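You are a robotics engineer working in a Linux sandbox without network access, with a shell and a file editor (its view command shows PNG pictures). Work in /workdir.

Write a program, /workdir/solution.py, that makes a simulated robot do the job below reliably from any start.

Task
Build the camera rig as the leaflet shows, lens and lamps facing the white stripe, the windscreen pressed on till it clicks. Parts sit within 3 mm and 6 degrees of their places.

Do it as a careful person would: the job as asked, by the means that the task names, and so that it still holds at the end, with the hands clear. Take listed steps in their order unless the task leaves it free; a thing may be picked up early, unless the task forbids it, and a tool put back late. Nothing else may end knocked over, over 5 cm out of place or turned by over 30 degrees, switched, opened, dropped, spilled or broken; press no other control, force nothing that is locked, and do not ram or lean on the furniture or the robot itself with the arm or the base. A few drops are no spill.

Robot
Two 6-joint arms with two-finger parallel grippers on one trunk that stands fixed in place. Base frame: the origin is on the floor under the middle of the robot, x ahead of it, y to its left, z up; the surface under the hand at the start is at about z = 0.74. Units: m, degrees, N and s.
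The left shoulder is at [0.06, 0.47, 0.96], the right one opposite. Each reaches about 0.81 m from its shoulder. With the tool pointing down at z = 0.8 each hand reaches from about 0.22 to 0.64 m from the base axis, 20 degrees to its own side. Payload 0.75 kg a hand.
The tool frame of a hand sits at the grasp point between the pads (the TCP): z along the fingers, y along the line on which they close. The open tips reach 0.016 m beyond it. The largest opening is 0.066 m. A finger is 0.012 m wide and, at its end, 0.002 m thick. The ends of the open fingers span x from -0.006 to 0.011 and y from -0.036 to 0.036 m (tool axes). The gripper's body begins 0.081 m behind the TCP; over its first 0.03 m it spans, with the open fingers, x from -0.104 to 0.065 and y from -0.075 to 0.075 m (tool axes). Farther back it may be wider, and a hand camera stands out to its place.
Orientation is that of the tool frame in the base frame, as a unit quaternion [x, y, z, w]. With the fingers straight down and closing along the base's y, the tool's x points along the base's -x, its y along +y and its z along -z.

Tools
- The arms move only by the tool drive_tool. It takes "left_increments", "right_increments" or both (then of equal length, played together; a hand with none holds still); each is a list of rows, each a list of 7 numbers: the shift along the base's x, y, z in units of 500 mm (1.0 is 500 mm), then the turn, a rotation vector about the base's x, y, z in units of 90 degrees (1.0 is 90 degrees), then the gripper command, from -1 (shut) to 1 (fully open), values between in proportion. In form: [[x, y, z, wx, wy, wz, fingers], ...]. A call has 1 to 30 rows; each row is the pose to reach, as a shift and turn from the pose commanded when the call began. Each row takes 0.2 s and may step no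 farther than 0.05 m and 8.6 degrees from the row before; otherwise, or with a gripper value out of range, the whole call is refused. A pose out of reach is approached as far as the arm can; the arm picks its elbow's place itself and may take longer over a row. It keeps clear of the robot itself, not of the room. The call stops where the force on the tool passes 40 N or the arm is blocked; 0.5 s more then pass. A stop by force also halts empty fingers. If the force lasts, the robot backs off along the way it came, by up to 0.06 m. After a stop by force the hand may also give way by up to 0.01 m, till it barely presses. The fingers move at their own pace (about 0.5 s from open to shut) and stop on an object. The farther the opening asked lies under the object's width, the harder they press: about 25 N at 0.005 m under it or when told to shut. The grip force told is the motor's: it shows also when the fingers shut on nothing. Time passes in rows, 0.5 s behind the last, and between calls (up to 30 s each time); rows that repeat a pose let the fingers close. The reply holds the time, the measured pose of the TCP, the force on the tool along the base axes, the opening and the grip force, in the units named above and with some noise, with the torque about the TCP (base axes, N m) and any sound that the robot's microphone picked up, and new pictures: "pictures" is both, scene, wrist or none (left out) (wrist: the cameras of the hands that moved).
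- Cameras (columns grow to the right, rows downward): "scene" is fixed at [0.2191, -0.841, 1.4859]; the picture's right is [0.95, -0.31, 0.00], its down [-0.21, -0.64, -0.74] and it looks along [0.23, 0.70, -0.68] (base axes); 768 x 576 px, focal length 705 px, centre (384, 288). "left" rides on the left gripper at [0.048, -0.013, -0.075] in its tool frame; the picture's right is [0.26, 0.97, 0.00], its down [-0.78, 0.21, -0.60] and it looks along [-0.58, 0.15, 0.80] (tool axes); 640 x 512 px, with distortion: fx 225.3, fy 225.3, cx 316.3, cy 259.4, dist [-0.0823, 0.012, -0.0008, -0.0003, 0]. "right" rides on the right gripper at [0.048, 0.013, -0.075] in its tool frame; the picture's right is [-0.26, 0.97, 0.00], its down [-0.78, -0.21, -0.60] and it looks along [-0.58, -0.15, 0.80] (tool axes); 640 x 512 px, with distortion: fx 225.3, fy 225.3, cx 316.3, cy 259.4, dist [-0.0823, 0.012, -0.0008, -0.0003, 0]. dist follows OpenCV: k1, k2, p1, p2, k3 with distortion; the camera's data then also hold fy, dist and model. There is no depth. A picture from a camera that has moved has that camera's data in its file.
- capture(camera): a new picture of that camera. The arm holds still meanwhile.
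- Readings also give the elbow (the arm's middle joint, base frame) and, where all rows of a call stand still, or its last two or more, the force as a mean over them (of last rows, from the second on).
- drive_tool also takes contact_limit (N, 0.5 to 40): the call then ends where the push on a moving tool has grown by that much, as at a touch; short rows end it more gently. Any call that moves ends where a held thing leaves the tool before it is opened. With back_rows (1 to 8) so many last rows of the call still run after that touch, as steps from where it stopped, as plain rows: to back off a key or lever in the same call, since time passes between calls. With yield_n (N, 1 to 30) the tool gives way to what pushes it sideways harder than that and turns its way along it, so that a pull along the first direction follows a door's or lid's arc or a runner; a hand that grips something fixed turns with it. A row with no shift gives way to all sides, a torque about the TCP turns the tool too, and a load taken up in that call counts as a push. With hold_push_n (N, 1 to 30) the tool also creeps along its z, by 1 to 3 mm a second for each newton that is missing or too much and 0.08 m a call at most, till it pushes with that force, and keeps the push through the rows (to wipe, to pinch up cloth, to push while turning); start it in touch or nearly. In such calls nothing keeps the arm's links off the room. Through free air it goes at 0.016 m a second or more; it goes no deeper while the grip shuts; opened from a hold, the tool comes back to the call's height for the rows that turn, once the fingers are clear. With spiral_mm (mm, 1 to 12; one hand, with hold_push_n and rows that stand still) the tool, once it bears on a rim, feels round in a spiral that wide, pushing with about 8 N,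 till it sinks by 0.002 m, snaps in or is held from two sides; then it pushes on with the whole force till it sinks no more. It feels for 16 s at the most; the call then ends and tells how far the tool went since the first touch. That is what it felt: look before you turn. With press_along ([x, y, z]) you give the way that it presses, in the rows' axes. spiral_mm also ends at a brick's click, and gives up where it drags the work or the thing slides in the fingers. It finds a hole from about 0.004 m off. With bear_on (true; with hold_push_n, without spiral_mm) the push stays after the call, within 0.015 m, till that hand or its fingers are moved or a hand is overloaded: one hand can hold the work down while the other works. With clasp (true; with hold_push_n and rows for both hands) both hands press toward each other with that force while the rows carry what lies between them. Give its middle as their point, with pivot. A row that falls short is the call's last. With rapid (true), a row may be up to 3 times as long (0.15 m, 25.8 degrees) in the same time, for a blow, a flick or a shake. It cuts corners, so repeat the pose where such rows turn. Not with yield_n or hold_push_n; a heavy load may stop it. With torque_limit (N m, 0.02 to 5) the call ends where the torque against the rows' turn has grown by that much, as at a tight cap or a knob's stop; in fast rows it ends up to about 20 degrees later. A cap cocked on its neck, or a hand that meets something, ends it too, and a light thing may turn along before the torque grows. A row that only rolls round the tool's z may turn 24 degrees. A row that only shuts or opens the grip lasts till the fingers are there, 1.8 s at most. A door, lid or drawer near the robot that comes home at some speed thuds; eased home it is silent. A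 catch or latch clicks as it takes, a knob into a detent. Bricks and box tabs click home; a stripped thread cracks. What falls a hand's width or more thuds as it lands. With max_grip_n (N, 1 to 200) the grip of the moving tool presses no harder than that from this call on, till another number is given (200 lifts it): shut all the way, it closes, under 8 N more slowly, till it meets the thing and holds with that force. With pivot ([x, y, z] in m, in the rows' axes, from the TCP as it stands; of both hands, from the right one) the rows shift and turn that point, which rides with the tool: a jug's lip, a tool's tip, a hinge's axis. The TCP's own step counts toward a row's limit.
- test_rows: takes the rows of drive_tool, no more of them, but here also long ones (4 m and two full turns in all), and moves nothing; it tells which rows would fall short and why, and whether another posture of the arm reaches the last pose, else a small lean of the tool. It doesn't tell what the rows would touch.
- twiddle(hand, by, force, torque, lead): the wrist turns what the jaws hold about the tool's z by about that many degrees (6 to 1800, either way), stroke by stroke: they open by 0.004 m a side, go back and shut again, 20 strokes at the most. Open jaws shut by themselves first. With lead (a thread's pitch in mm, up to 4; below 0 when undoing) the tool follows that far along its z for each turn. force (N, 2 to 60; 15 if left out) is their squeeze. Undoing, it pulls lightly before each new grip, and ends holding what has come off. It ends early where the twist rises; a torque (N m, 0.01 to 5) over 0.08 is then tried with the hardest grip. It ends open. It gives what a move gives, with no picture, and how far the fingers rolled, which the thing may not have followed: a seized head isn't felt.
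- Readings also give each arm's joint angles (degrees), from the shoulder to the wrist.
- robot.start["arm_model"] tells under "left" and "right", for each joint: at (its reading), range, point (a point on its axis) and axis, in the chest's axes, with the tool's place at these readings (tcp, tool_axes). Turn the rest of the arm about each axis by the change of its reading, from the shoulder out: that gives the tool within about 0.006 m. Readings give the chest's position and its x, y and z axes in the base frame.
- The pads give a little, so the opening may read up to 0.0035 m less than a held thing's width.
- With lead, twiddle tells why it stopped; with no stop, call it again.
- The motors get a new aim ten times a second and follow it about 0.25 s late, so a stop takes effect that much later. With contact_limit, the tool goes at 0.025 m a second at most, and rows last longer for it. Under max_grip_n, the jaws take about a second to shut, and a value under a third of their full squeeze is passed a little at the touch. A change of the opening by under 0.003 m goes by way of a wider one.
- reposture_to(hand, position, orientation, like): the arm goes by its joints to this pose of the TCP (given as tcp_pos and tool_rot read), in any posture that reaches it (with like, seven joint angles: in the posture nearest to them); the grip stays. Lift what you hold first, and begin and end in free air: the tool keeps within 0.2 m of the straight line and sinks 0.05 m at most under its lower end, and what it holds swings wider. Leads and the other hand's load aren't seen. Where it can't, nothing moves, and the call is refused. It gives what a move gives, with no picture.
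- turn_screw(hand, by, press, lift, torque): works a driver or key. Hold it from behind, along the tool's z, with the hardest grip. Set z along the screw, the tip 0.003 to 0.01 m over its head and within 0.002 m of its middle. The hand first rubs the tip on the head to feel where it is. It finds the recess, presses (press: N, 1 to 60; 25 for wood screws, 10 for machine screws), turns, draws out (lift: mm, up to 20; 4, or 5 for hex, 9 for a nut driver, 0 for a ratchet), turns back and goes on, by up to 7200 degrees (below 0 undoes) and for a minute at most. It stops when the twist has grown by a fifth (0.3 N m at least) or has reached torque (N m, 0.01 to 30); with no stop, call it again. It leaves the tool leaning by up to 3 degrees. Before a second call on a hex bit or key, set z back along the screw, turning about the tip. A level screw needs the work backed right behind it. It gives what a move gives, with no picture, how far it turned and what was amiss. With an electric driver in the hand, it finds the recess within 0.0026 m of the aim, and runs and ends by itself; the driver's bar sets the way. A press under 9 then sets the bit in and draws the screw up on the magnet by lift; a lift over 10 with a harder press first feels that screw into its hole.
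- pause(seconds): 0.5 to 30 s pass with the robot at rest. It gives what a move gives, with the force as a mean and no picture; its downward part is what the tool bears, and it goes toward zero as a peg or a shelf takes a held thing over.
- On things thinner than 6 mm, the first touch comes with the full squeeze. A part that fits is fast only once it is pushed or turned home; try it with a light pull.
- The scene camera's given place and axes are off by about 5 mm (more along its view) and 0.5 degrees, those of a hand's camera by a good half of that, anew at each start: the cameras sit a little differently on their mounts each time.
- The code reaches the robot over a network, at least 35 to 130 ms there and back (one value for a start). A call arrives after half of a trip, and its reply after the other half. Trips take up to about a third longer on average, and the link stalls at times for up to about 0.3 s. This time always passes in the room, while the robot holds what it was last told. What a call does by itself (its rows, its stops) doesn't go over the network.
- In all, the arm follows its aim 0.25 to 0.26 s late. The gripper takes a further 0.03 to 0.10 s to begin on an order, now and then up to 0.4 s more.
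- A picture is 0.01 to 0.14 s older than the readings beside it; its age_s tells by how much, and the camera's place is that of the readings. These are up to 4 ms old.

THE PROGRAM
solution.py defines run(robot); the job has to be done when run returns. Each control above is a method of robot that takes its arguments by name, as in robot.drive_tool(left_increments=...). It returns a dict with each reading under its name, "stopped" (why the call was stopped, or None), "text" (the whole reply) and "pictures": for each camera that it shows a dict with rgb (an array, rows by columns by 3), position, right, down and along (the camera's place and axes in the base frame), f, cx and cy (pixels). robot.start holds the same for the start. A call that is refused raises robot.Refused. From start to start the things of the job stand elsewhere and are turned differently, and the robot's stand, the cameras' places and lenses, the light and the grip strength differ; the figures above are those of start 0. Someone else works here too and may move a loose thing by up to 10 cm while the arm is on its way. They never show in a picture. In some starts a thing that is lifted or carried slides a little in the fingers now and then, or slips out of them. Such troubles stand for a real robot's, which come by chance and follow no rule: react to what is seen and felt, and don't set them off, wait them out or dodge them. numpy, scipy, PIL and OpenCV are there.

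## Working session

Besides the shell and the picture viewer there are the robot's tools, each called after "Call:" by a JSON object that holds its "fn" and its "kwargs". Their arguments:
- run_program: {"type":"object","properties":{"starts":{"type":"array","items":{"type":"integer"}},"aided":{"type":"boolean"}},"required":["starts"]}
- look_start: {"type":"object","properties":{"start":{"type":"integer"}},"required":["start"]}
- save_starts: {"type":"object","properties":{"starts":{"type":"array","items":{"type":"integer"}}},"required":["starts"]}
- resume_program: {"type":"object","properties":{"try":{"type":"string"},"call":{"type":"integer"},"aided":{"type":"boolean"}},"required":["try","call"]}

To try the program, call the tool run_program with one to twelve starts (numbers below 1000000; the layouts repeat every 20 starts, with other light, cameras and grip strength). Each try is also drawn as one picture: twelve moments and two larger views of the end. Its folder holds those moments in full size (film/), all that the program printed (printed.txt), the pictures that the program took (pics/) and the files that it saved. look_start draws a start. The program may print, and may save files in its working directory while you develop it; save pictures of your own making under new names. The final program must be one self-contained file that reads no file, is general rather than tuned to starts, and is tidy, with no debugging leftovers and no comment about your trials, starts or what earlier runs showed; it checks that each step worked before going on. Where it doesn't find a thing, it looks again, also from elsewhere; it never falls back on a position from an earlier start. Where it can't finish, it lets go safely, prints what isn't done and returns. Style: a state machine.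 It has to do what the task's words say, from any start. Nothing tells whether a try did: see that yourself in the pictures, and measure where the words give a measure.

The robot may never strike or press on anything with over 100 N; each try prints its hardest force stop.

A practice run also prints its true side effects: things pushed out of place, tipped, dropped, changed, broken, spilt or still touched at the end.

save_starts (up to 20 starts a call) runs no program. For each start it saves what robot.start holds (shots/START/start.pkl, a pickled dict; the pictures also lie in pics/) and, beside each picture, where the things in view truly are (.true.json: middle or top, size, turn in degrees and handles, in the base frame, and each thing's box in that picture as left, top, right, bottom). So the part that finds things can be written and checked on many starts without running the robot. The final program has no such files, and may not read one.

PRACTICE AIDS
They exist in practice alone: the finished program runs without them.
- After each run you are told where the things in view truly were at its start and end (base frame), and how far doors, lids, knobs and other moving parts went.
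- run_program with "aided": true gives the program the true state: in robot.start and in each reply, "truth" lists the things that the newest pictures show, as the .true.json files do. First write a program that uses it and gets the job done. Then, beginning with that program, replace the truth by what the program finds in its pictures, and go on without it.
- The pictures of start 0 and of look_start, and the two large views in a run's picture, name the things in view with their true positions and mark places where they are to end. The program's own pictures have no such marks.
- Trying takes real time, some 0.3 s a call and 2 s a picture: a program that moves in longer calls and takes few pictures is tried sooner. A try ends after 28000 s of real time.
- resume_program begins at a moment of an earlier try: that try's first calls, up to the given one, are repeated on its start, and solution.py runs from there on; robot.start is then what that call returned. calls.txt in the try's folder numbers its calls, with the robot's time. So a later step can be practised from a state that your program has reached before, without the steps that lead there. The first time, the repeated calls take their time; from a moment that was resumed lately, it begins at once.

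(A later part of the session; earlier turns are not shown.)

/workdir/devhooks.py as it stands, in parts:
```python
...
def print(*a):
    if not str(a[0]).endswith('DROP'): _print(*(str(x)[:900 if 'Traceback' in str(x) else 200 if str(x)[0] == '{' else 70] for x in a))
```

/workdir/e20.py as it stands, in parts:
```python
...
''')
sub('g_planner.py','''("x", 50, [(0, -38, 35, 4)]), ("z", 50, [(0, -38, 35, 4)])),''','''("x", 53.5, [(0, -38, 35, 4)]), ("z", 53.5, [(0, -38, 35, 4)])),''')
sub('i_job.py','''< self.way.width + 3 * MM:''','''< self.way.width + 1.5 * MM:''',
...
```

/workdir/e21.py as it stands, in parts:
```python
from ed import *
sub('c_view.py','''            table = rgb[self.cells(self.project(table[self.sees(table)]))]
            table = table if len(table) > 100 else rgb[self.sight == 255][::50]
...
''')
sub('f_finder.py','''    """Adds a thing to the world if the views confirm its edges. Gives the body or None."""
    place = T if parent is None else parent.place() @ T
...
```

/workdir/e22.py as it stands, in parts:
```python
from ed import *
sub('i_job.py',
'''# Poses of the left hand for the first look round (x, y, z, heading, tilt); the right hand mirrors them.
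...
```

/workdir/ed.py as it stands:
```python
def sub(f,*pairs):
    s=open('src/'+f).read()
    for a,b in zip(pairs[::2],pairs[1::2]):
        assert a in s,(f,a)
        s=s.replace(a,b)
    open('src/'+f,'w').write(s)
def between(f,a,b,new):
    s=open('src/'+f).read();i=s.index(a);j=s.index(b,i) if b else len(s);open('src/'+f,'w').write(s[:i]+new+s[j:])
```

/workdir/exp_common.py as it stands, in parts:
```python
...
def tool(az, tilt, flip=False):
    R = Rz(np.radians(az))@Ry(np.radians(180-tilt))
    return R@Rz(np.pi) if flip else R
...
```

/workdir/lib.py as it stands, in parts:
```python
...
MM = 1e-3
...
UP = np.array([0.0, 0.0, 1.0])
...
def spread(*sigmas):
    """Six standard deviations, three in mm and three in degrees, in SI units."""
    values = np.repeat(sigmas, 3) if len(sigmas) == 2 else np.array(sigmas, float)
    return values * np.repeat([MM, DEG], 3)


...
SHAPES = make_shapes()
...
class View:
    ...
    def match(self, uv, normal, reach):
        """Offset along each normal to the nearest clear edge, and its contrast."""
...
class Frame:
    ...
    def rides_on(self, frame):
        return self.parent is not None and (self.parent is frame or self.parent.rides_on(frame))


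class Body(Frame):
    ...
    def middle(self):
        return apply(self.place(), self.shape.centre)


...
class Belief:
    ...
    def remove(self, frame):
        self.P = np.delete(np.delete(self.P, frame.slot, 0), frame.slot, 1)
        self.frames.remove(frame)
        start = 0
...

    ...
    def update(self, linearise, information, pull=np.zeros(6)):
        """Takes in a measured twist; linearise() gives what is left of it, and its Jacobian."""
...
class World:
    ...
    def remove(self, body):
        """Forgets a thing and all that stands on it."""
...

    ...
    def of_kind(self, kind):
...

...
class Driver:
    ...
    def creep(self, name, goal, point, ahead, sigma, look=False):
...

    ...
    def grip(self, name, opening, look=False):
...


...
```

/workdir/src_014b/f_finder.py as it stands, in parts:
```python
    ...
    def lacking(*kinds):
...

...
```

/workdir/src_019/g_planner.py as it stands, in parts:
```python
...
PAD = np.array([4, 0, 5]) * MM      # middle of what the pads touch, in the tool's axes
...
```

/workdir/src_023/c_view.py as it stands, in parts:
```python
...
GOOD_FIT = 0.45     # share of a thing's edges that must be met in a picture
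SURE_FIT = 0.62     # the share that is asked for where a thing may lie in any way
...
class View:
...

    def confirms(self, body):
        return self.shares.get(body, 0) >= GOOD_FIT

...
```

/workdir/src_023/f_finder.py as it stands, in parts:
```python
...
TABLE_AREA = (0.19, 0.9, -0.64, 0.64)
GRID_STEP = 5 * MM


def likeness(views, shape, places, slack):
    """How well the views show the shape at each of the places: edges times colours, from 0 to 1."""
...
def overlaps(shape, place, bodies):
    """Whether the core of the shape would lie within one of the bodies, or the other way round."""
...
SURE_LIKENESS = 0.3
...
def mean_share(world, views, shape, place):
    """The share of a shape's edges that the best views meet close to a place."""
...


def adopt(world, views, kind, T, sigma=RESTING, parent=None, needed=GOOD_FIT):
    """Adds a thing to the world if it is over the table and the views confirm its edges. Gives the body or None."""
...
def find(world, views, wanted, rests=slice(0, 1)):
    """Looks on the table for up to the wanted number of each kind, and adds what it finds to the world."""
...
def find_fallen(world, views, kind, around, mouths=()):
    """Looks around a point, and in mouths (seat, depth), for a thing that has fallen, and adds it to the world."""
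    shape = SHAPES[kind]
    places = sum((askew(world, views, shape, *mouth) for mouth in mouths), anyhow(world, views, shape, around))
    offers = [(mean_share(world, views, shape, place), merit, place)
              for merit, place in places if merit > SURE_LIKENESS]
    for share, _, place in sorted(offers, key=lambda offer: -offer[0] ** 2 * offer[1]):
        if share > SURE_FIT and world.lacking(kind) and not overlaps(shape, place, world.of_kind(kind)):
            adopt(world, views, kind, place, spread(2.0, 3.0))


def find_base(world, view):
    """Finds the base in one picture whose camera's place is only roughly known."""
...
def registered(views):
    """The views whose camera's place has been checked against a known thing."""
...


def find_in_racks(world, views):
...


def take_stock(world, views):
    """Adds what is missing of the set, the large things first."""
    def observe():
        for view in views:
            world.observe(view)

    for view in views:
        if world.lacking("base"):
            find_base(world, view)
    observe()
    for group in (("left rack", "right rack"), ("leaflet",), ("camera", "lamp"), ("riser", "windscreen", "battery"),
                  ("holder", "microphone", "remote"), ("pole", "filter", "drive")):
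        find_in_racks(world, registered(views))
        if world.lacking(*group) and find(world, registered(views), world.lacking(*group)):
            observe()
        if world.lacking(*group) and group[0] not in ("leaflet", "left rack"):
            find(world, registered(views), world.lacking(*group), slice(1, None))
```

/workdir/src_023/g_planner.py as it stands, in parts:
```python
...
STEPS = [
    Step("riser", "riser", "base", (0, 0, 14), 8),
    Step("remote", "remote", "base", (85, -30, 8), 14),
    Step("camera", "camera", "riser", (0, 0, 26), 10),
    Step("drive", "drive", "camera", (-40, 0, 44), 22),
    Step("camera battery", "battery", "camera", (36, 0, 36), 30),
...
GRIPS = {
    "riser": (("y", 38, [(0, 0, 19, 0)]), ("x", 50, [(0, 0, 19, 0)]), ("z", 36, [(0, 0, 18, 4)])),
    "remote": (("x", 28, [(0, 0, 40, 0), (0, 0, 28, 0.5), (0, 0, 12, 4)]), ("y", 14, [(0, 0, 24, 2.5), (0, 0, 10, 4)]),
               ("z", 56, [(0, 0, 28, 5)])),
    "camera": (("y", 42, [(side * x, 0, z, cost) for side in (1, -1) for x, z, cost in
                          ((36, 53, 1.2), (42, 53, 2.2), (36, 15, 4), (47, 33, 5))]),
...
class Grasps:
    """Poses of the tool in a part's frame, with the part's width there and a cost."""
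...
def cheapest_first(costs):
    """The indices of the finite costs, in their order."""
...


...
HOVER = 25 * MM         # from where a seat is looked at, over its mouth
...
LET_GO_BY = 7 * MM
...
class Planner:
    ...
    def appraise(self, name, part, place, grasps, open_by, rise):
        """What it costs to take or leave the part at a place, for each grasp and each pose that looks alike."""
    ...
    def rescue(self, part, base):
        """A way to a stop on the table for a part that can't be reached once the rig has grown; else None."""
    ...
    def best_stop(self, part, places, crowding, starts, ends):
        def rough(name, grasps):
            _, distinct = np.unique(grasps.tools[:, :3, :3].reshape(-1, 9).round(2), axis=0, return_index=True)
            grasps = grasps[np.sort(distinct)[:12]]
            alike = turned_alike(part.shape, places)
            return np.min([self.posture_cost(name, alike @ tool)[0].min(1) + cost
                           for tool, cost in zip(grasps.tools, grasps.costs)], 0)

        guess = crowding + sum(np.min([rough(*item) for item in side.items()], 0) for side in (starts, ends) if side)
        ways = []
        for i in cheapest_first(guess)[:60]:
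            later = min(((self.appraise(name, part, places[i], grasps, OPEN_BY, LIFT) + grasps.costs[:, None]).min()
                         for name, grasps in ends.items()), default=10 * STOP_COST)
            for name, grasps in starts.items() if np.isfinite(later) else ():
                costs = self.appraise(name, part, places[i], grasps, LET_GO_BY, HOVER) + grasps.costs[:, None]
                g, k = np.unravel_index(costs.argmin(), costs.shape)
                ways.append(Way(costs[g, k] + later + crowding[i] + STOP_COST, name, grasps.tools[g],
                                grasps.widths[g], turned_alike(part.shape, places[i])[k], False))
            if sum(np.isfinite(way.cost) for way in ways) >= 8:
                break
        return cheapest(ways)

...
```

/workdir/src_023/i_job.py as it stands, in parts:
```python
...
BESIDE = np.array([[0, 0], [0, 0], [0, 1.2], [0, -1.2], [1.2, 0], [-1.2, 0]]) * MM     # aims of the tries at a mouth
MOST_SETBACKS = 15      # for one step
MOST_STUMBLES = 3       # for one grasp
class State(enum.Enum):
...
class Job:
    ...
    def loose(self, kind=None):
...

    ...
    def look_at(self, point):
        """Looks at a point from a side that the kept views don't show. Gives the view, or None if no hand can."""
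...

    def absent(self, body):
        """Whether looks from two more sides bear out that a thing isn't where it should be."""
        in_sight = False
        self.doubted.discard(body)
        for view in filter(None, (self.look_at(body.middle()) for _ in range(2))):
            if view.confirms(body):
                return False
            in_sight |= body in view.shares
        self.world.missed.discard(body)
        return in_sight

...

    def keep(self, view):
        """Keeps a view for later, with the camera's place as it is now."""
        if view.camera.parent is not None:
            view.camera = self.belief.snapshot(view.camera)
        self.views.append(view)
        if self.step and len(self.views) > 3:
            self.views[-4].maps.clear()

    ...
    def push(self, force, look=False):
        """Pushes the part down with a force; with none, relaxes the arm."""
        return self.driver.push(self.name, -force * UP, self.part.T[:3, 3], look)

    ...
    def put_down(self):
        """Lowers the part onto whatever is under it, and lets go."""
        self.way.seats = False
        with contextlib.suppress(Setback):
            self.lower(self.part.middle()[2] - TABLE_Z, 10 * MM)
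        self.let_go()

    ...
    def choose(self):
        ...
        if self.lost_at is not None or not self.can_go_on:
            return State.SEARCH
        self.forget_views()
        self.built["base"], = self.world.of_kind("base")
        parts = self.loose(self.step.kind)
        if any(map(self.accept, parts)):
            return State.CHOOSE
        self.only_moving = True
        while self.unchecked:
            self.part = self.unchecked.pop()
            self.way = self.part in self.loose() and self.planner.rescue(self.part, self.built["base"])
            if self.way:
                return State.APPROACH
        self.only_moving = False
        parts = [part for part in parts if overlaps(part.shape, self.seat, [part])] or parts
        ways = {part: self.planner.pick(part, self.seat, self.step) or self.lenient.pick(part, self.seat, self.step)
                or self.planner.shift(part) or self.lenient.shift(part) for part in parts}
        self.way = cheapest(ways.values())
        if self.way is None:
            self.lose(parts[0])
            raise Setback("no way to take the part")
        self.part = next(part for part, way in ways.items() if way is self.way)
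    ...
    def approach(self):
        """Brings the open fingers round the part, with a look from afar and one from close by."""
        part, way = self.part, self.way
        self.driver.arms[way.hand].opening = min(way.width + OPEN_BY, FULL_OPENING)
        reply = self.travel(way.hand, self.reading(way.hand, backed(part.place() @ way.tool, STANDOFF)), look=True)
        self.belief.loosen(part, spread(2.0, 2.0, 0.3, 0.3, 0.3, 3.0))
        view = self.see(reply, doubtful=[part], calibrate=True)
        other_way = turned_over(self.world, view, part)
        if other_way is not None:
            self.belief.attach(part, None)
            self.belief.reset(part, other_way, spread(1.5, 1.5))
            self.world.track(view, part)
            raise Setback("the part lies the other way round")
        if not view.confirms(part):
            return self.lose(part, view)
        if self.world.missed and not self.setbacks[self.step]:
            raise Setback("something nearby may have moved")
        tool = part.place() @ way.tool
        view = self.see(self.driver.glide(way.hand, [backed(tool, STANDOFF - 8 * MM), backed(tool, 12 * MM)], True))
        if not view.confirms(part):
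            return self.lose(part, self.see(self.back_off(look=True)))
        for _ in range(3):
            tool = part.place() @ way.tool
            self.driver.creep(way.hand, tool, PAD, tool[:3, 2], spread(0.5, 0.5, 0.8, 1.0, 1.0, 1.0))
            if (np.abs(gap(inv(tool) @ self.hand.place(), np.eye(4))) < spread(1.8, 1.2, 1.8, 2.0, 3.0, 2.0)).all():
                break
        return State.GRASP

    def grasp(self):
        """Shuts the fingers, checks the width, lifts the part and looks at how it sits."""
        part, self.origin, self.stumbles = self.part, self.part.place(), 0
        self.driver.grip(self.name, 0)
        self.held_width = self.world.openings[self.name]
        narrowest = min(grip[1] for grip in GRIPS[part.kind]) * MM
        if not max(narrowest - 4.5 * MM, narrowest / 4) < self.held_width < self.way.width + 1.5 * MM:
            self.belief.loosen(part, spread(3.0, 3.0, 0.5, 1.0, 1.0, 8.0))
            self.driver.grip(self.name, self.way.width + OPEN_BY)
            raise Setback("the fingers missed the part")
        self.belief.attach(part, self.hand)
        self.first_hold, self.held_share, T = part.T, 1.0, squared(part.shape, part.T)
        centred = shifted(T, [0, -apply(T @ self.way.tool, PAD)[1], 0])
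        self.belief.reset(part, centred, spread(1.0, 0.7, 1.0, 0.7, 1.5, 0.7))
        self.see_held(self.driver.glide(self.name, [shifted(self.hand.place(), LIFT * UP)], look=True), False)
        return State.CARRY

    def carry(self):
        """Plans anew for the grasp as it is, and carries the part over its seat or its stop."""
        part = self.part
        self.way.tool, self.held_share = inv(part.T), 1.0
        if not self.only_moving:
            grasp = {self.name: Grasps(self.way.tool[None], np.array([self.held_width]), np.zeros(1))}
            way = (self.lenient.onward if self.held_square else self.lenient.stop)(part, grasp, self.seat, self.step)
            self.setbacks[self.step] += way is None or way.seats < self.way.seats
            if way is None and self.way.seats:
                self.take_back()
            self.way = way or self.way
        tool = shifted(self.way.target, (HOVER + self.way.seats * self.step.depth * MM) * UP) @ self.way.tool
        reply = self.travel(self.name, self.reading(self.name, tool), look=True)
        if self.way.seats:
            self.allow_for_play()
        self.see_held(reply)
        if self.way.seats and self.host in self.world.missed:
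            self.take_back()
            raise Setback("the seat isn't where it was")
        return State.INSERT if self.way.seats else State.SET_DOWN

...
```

```bash
cd /workdir && export OMP_NUM_THREADS=1 OPENBLAS_NUM_THREADS=1 && python - <<'E'
import glob,re,numpy as np
rows=[]
for f in sorted(glob.glob('runs/02[0-3]*/trace.txt')):
    prev='';cur=''
    for l in open(f):
        if ' == ' in l: cur=l
        m=re.match(r'\d+ \d+\s+creep \d+ tool (.*) \| F (.*) w',l)
        if m:
            t=np.array(m[1].split(),float);F=np.array(m[2].split(),float)
            rows.append((f[5:17],cur.split('==')[1][:34],t,F,'creep' in prev))
        prev=l
T=np.array([r[2] for r in rows]);F=np.array([r[3] for r in rows]);again=np.array([r[4] for r in rows])
print(len(rows),again.mean(),np.percentile(T[~again,2],[0,1,5,50,95,100]))
for r in rows:
    if r[2][2]<-1.5 or r[3][2]>9: print(r[0],r[1],r[2][:3],r[3],r[4])
E
```

```text
1133 0.2003530450132392 [-3.7   -2.495 -1.6   -0.1    1.2    4.2  ]
020_start145  holder holder left cost 1.0 seats [-1.9  0.1 -2.8] [-1.4  2.7  1.6] False
020_start145  left battery battery right cost 1 [-3.3 -3.  -1.7] [-1.7 -3.3  1.5] True
020_start149  left lamp lamp left cost 0.1 seat [-1.   1.1 -1.6] [-2.9  1.6  0.7] False
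020_start160  camera camera right cost 3.9 seat [ 0.5  0.3 -3.5] [ 5.   5.2 -0.7] False
020_start161  right filter filter left cost 7.2 [-2.  -3.4 -2.1] [-1.4  0.8  1.6] False
020_start161  right pole pole left cost 11.4 st [ 0.5  0.7 -2.2] [-3.9  2.7  1.9] False
020_start167  remote remote right cost 0.4 seat [-0.6  0.4 -1.8] [1.9 0.7 1.5] False
020_start167  drive drive left cost 1.0 seats l [-1.3  0.2 -2. ] [-2.3  3.4  1.5] False
020_start176  drive drive right cost 3.2 seats  [ 0.1  0.6 -1.7] [0.5 0.6 1.7] False
020_start176  left lamp lamp left cost 1.5 seat [-1.4  4.6 -2.8] [-7.2  1.3  0.5] True
020_start176  right battery battery right cost  [-2.3  0.8 -2. ] [-2.8 -5.   0.9] False
020_start179  riser riser right cost 8.9 stop l [-2.7  3.  -1.7] [-2.1 -1.8  0.1] True
021_start200  camera camera right cost 4.0 seat [-0.4 -0.1 -3.7] [ 3.4  4.6 -0.7] False
021_start202  left lamp lamp left cost 0.7 seat [-0.9  0.9 -1.9] [-1.8  1.3  1.5] False
021_start203  left lamp lamp right cost 4.3 sto [ 1.2  0.4 -1.8] [1.3 0.1 1.9] False
021_start203  left lamp lamp left cost 0.3 seat [-3.4  0.4 -2.9] [-0.8 -1.1  1.6] False
021_start207  riser lamp left cost 9.8 stop lea [ 0.9 -2.6 -1.7] [1.5 0.1 0.8] False
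021_start207  holder holder right cost 2.7 seat [-0.4  0.9 -1.7] [1.9 0.6 2. ] False
021_start207  left lamp lamp left cost 0.4 seat [-0.2 -1.3 -2. ] [ 0.4 -0.7  1.4] False
021_start208  remote remote left cost 0.8 seats [-1.3 -0.9 -1.6] [-1.6  2.8  1.2] False
021_start208  left lamp lamp left cost 0.1 seat [-2.9 -1.9 -1.9] [-0.5  0.4  1.9] False
021_start209  left lamp lamp left cost 0.1 seat [-0.3  1.  -1.6] [-3.3  1.   0.8] False
021_start210  riser riser left cost 1.5 seats l [-2.7  0.5 -1.7] [ 0.1 -0.3  1.5] False
021_start210  camera camera left cost 1.4 seats [-3.9  0.5 -3.5] [ 0.2 -0.5  2.3] False
022_start212  right lamp lamp right cost 3.1 se [-0.1  1.  -1.6] [1.5 0.2 1.7] False
022_start213  holder holder left cost 2.0 seats [-1.1  2.4 -2.2] [0.4 0.3 1.4] False
022_start214  microphone microphone left cost 0 [-0.7 -1.8 -2. ] [-2.   1.2  0.3] False
022_start215  holder holder left cost 0.7 seats [-2.7  1.7 -3. ] [-0.4  1.9  1.4] False
022_start217  left lamp lamp left cost 0.1 seat [-0.6 -1.5 -2.5] [-1.6  4.2  2.4] False
022_start217  right filter filter right cost 0. [-0.5 -0.5 -2.1] [ 1.5 -0.2  2.2] False
022_start219  holder holder right cost 4.5 seat [-0.4  0.1 -2.1] [ 6.2  5.3 -2.6] False
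022_start222  right lamp lamp right cost 0.1 se [-1.2  0.2 -1.7] [ 0.4 -0.3  1.4] False
022_start224  camera battery battery right cost [-0.5 -0.1 -1.6] [0.9 0.9 1.1] False
023_start240  right lamp lamp right cost 0.1 se [-2.8 -0.1 -2.1] [0.4 0.5 1.2] False
023_start241  right filter filter left cost 5.5 [-0.3 -0.7 -2.5] [-3.1  2.5 11.1] False
023_start241  right filter filter left cost 5.5 [-0.7 -0.9 -2.5] [-6.3  5.9 22.6] True
023_start241  right filter filter left cost 5.5 [-0.7 -0.8 -2.6] [-6.3  4.9 23.5] True
023_start241  right filter filter left cost 4.9 [-0.3  1.  -2.4] [-7.6  0.6 16. ] False
023_start241  right filter filter left cost 4.9 [-0.3  0.6 -2.1] [-11.9   0.7  23.9] True
023_start241  right filter filter left cost 4.9 [-0.5  0.5 -2. ] [-16.5   4.   32.8] True
023_start241  right filter filter left cost 7.0 [-0.5  0.6 -1.5] [ 1.9 -3.1 11.1] False
023_start241  right filter filter left cost 6.2 [-0.9  1.  -1.2] [-5.1  2.1 11. ] False
023_start242  left pole pole left cost 0.6 seat [-2.   0.8 -1.7] [-0.6  1.1  0.6] False
023_start242  left lamp lamp left cost 0.6 seat [-2.2  1.7 -2.2] [-0.3  0.4  1.8] False
023_start243  left lamp lamp left cost 0.3 seat [-3.2  0.5 -2.5] [0.  1.4 1.7] False
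023_start243  right lamp lamp right cost 6.0 st [-0.5 -0.2 -1.6] [-0.6 -2.6  2.4] False
023_start244  right filter filter right cost 0. [ 0.6  0.1 -1.6] [1.  0.4 2.5] False
023_start246  drive drive right cost 3.9 seats  [ 1.  -1.1 -2. ] [ 2.9  4.8 -2.3] False
023_start248  holder holder right cost 4.6 stop [-3.  -0.1 -1.9] [-1.6 -0.3  2. ] False
023_start249  drive drive left cost 6.6 seats l [ 1.4 -2.6 -0.9] [-3.6  8.2 10.1] True
023_start249  left lamp lamp left cost 0.1 seat [-3.1  1.4 -2.3] [-0.2 -0.1  1.8] False
023_start249  left lamp lamp left cost 0.1 seat [-2.6  0.1 -2. ] [-1.2  2.3  0.4] False
023_start250  riser riser left cost 1.4 seats l [-2.   0.7 -1.8] [-0.7  0.6  0.8] False
023_start257  camera camera right cost 1.3 seat [-0.9 -1.6 -2.8] [-1.1 -2.   1.1] False
023_start257  camera battery battery right cost [ 0.4  0.  -1.9] [0.8 0.3 1.2] False
023_start257  left battery battery left cost 1. [-0.3 -0.2 -2.2] [ 0.5 -1.3  1.6] False
023_start257  left filter filter left cost 6.0  [ 0.2  0.3 -1.6] [3.1 0.2 6.9] False
```

```bash
cd /workdir && export OMP_NUM_THREADS=1 OPENBLAS_NUM_THREADS=1 && cat > e23.py <<'E'
from ed import *
between('i_job.py','''    def absent(self, body):''','''    def keep(self, view):''','''    def absent(self, body, needed=GOOD_FIT):
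        """Whether looks from two more sides show neither a thing nor what it bears where they should be."""
        borne, in_sight = [other for other in self.world.bodies if other.rides_on(body)], False
        for view in filter(None, (self.look_at(body.middle()) for _ in range(2))):
            if view.confirms(body, needed) or any(view.confirms(other, SURE_FIT) for other in borne):
                in_sight = False
                break
            in_sight |= body in view.shares
        self.doubted.discard(body)
        self.world.missed.discard(body)
        return in_sight

    def scan(self, point):
        """Looks at a point once more, and adds the missing things that the last views show and a new one bears out."""
        self.look_at(point)
        if len(self.views) < 2:
            return
        known, views = set(self.world.bodies), self.views[-3:]
        take_stock(self.world, views, GROUPS[:1])
        if not self.world.lacking("base"):
            self.find_in_seats(registered(views))
            find_in_racks(self.world, registered(views))
            for kind in self.world.lacking(*GRIPS):
                mouths = [(self.built[step.host].place() @ step.seat, step.depth * MM) for step in STEPS
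                          if step.kind == kind and step.host in self.built and step.name not in self.built]
                find_fallen(self.world, registered(views), kind, point, mouths)
            take_stock(self.world, views, GROUPS[1:])
        for part in self.loose():
            if part not in known and part in self.world.bodies and self.absent(part, (GOOD_FIT + SURE_FIT) / 2):
                self.world.remove(part)
        self.unchecked += [part for part in self.loose() if part not in known]

    def find_in_seats(self, views):
        """Adds the missing parts that sit in their seats; a hidden one shows by the part that it bears."""
        hosts = dict(self.built, base=self.world.of_kind("base")[0])
        for step in STEPS:
            if step.name not in hosts and step.host in hosts and self.world.lacking(step.kind):
                seat = hosts[step.host].place() @ step.seat
                bears = any(mean_share(self.world, views, SHAPES[upper.kind], seat @ upper.seat) > SURE_FIT
                            for upper in STEPS if upper.host == step.name)
                part = adopt(self.world, views, step.kind, step.seat, spread(1.0, 1.5), hosts[step.host],
                             0 if bears else SURE_FIT)
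                hosts.update({step.name: part} if part else {})

''')
sub('c_view.py','''    def confirms(self, body):
        return self.shares.get(body, 0) >= GOOD_FIT''','''    def confirms(self, body, needed=GOOD_FIT):
        return self.shares.get(body, 0) >= needed''')
sub('f_finder.py','''              for merit, place in places if merit > SURE_LIKENESS]
    for share, _, place in sorted(offers, key=lambda offer: -offer[0] ** 2 * offer[1]):
        if share > SURE_FIT and world.lacking(kind) and not overlaps(shape, place, world.of_kind(kind)):
''','''              for merit, place in places if merit > 0.7 * SURE_LIKENESS]
    for share, merit, place in sorted(offers, key=lambda offer: -offer[0] ** 2 * offer[1]):
        sure = share > SURE_FIT and share ** 2 * merit > SURE_FIT ** 2 * SURE_LIKENESS
        if sure and world.lacking(kind) and not overlaps(shape, place, world.of_kind(kind)):
''')
between('f_finder.py','def take_stock',None,'''def take_stock(world, views, groups=GROUPS):
    """Adds what is missing of groups of things."""
    def observe():
        for view in views:
            world.observe(view)

    for view in views:
        if world.lacking("base"):
            find_base(world, view)
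    observe()
    for group in groups:
        find_in_racks(world, registered(views))
        if world.lacking(*group) and find(world, registered(views), world.lacking(*group)):
            observe()
        if world.lacking(*group) and group[0] in GRIPS:
            find(world, registered(views), world.lacking(*group), slice(1, None))
''')
sub('f_finder.py','''GRID_STEP = 5 * MM
''','''GRID_STEP = 5 * MM
GROUPS = (("base",), ("left rack", "right rack"), ("leaflet",), ("camera", "lamp"),     # the large things first
          ("riser", "windscreen", "battery"), ("holder", "microphone", "remote"), ("pole", "filter", "drive"))
''')
sub('i_job.py','''        while self.unchecked:
            self.part = self.unchecked.pop()
            self.way = self.part in self.loose() and self.planner.rescue(self.part, self.built["base"])
            if self.way:
                return State.APPROACH
''','''        while self.unchecked and self.setbacks[self.step] < MOST_SETBACKS // 2:
            self.part = self.unchecked[-1]
            self.way = self.part in self.loose() and self.planner.rescue(self.part, self.built["base"])
            if self.way:
                return State.APPROACH
            self.unchecked.pop()
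''',
'''            self.driver.creep(way.hand, tool, PAD, tool[:3, 2], spread(0.5, 0.5, 0.8, 1.0, 1.0, 1.0))
''','''            reply = self.driver.creep(way.hand, tool, PAD, tool[:3, 2], spread(0.5, 0.5, 0.8, 1.0, 1.0, 1.0))
            if reply[way.hand + "_ft_force"][2] > TOUCH:
                self.push(0)
                break
''',
'''        self.driver.grip(self.name, 0)
''','''        with contextlib.suppress(Setback):
            self.driver.grip(self.name, 0)
''',
'''MOST_SETBACKS = 15 ''','''TOUCH = 7               # the upward force, in N, at which the open fingers have met something
MOST_SETBACKS = 15 ''',
'''        return self.driver.push(self.name, -force * UP, self.part.T[:3, 3], look)''',
'''        return self.driver.push(self.name, -force * UP, self.part.T[:3, 3] if self.holding else PAD, look)''',
'''            grasp = {self.name: Grasps(self.way.tool[None], np.array([self.held_width]), np.zeros(1))}
            way = (self.lenient.onward if self.held_square else self.lenient.stop)(part, grasp, self.seat, self.step)
''','''            grasp = Grasps(self.way.tool[None], np.array([self.held_width]), np.zeros(1))
            plan = self.lenient.onward if self.held_square else self.lenient.stop
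            way = plan(part, {self.name: grasp}, self.seat, self.step)
            if not (self.way.seats or way and way.seats):
                cost = self.lenient.appraise(self.name, part, self.way.target, grasp, LET_GO_BY, HOVER)[0, 0]
                way = self.way if np.isfinite(cost) else way
''')
sub('g_planner.py','''        for i in cheapest_first(guess)[:60]:
''','''        for tried, i in enumerate(cheapest_first(guess)[:180]):
''','''            if sum(np.isfinite(way.cost) for way in ways) >= 8:
''','''            if sum(np.isfinite(way.cost) for way in ways) >= (8 if tried < 60 else 1):
''')
E
python e23.py && python build.py && awk 'length>120' src/*.py; grep -n "def rescue" -A16 src/g_planner.py | head -3; sed -n '/def choose/,/def approach/p' src/i_job.py
```

```text
271:    def rescue(self, part, base):
272-        """A way to a stop on the table for a part that can't be reached once the rig has grown; else None."""
273-        step = next(step for step in reversed(STEPS) if step.kind == part.kind)
    def choose(self):
        """Clears up doubts about the things, then picks the next step, its part and the way to take it."""
        self.part, self.step = None, self.next_step
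        if self.setbacks[self.step] > MOST_SETBACKS:
            return State.FINISH
        for body in self.world.bodies:
            if body in self.world.missed | self.doubted and self.absent(body):
                return self.lose(body)
        if self.step is None:
            return State.FINISH if self.inspected else State.INSPECT
        if self.lost_at is not None or not self.can_go_on:
            return State.SEARCH
        self.forget_views()
        self.built["base"], = self.world.of_kind("base")
        parts = self.loose(self.step.kind)
        if any(map(self.accept, parts)):
            return State.CHOOSE
        self.only_moving = True
        while self.unchecked and self.setbacks[self.step] < MOST_SETBACKS // 2:
            self.part = self.unchecked[-1]
            self.way = self.part in self.loose() and self.planner.rescue(self.part, self.built["base"])
            if self.way:
                return State.APPROACH
            self.unchecked.pop()
        self.only_moving = False
        parts = [part for part in parts if overlaps(part.shape, self.seat, [part])] or parts
        ways = {part: self.planner.pick(part, self.seat, self.step) or self.lenient.pick(part, self.seat, self.step)
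                or self.planner.shift(part) or self.lenient.shift(part) for part in parts}
        self.way = cheapest(ways.values())
        if self.way is None:
            self.lose(parts[0])
            raise Setback("no way to take the part")
        self.part = next(part for part, way in ways.items() if way is self.way)
        return State.APPROACH

    def search(self):
        """Looks for what is missing: around where it was, then all over."""
        points = SEARCH_POINTS
        if self.lost_at is not None:
            below = np.r_[self.lost_at[:2], TABLE_Z]
            points = [self.lost_at, self.lost_at, below, below, *points[np.argsort(norm(points - below))]]
        self.lost_at = None
        for point in points:
            if self.world.lacking("base", "leaflet", *GRIPS):
                self.scan(point)
        if not self.can_go_on:
            self.forget_views()
            self.setbacks[self.step] += MOST_SETBACKS // 3
            raise Setback("the part isn't to be seen")
        return State.CHOOSE

    def approach(self):
```

```bash
cd /workdir && ls && wc -l src/*.py
```

```text
after.sh
build.py
camT.pkl
devhooks.py
devlog.py
dims.py
e1.py
e10.py
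e11.py
e12.py
e13.py
e14.py
e15.py
e16.py
e17.py
e18.py
e19.py
e2.py
e20.py
e21.py
e22.py
e23.py
e3.py
e4.py
e5.py
e6.py
e7.py
e8.py
e9.py
ed.py
exp1.py
exp2.py
exp3.py
exp4.py
exp_common.py
fing.py
fit0.py
fit1.pkl
fit1.py
fit2.py
j1.py
j10.py
j2.py
j3.py
j4.py
j5.py
j6.py
j7.py
j8.py
j9.py
jc.py
js.py
jt.py
k1.py
kin.py
ld.py
lib.py
mem.py
mem2.py
mont.py
mv.py
o1.py
o2.py
p1.py
p2.py
p3.py
p4.py
p5.py
pics
rp.py
rp2.py
runs
s1.py
shapes0.py
shots
smoke.py
solution.py
src
src_014b
src_015
src_017
src_018
src_019
src_020
src_021
src_022
src_023
start0
sv.py
sv2.py
sv3.py
sv4.py
t1.py
t10.py
t11.py
t12.py
t13.py
t2.py
t20.py
t3.py
t4.py
t5.py
t6.py
t7.py
t8.py
t9.py
tones.pkl
tr.py
tv.py
u1.py
u2.py
u3.py
u4.py
u5.py
u6.py
u7.py
v
vis0.py
w1.py
w2.py
w3.py
w4.py
w5.py
w6.py
w7.py
w8.py
x1.py
x2.py
x3.py
x4.py
x5.py
x6.py
x7.py
y1.py
y2.py
y3.py
y4.py
   194 src/a_geometry.py
   314 src/b_shapes.py
   220 src/c_view.py
   175 src/d_belief.py
   212 src/e_world.py
   367 src/f_finder.py
   431 src/g_planner.py
   162 src/h_arms.py
   614 src/i_job.py
  2689 total
run 017: 12 parallel starts -> OOM (4 GB sandbox); use <=6 starts a call. 104,109,112,114,116,119 built
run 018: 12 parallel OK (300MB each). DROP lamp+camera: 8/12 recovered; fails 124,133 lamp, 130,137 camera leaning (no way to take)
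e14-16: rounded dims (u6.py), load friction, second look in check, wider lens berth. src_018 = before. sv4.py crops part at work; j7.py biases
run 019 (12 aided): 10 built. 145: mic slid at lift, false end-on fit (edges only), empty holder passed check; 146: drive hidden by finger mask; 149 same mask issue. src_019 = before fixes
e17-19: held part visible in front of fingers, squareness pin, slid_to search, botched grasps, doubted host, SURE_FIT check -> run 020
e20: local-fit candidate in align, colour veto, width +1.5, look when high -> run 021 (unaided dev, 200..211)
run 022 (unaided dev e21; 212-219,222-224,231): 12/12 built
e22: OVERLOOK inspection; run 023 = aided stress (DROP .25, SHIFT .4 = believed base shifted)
```

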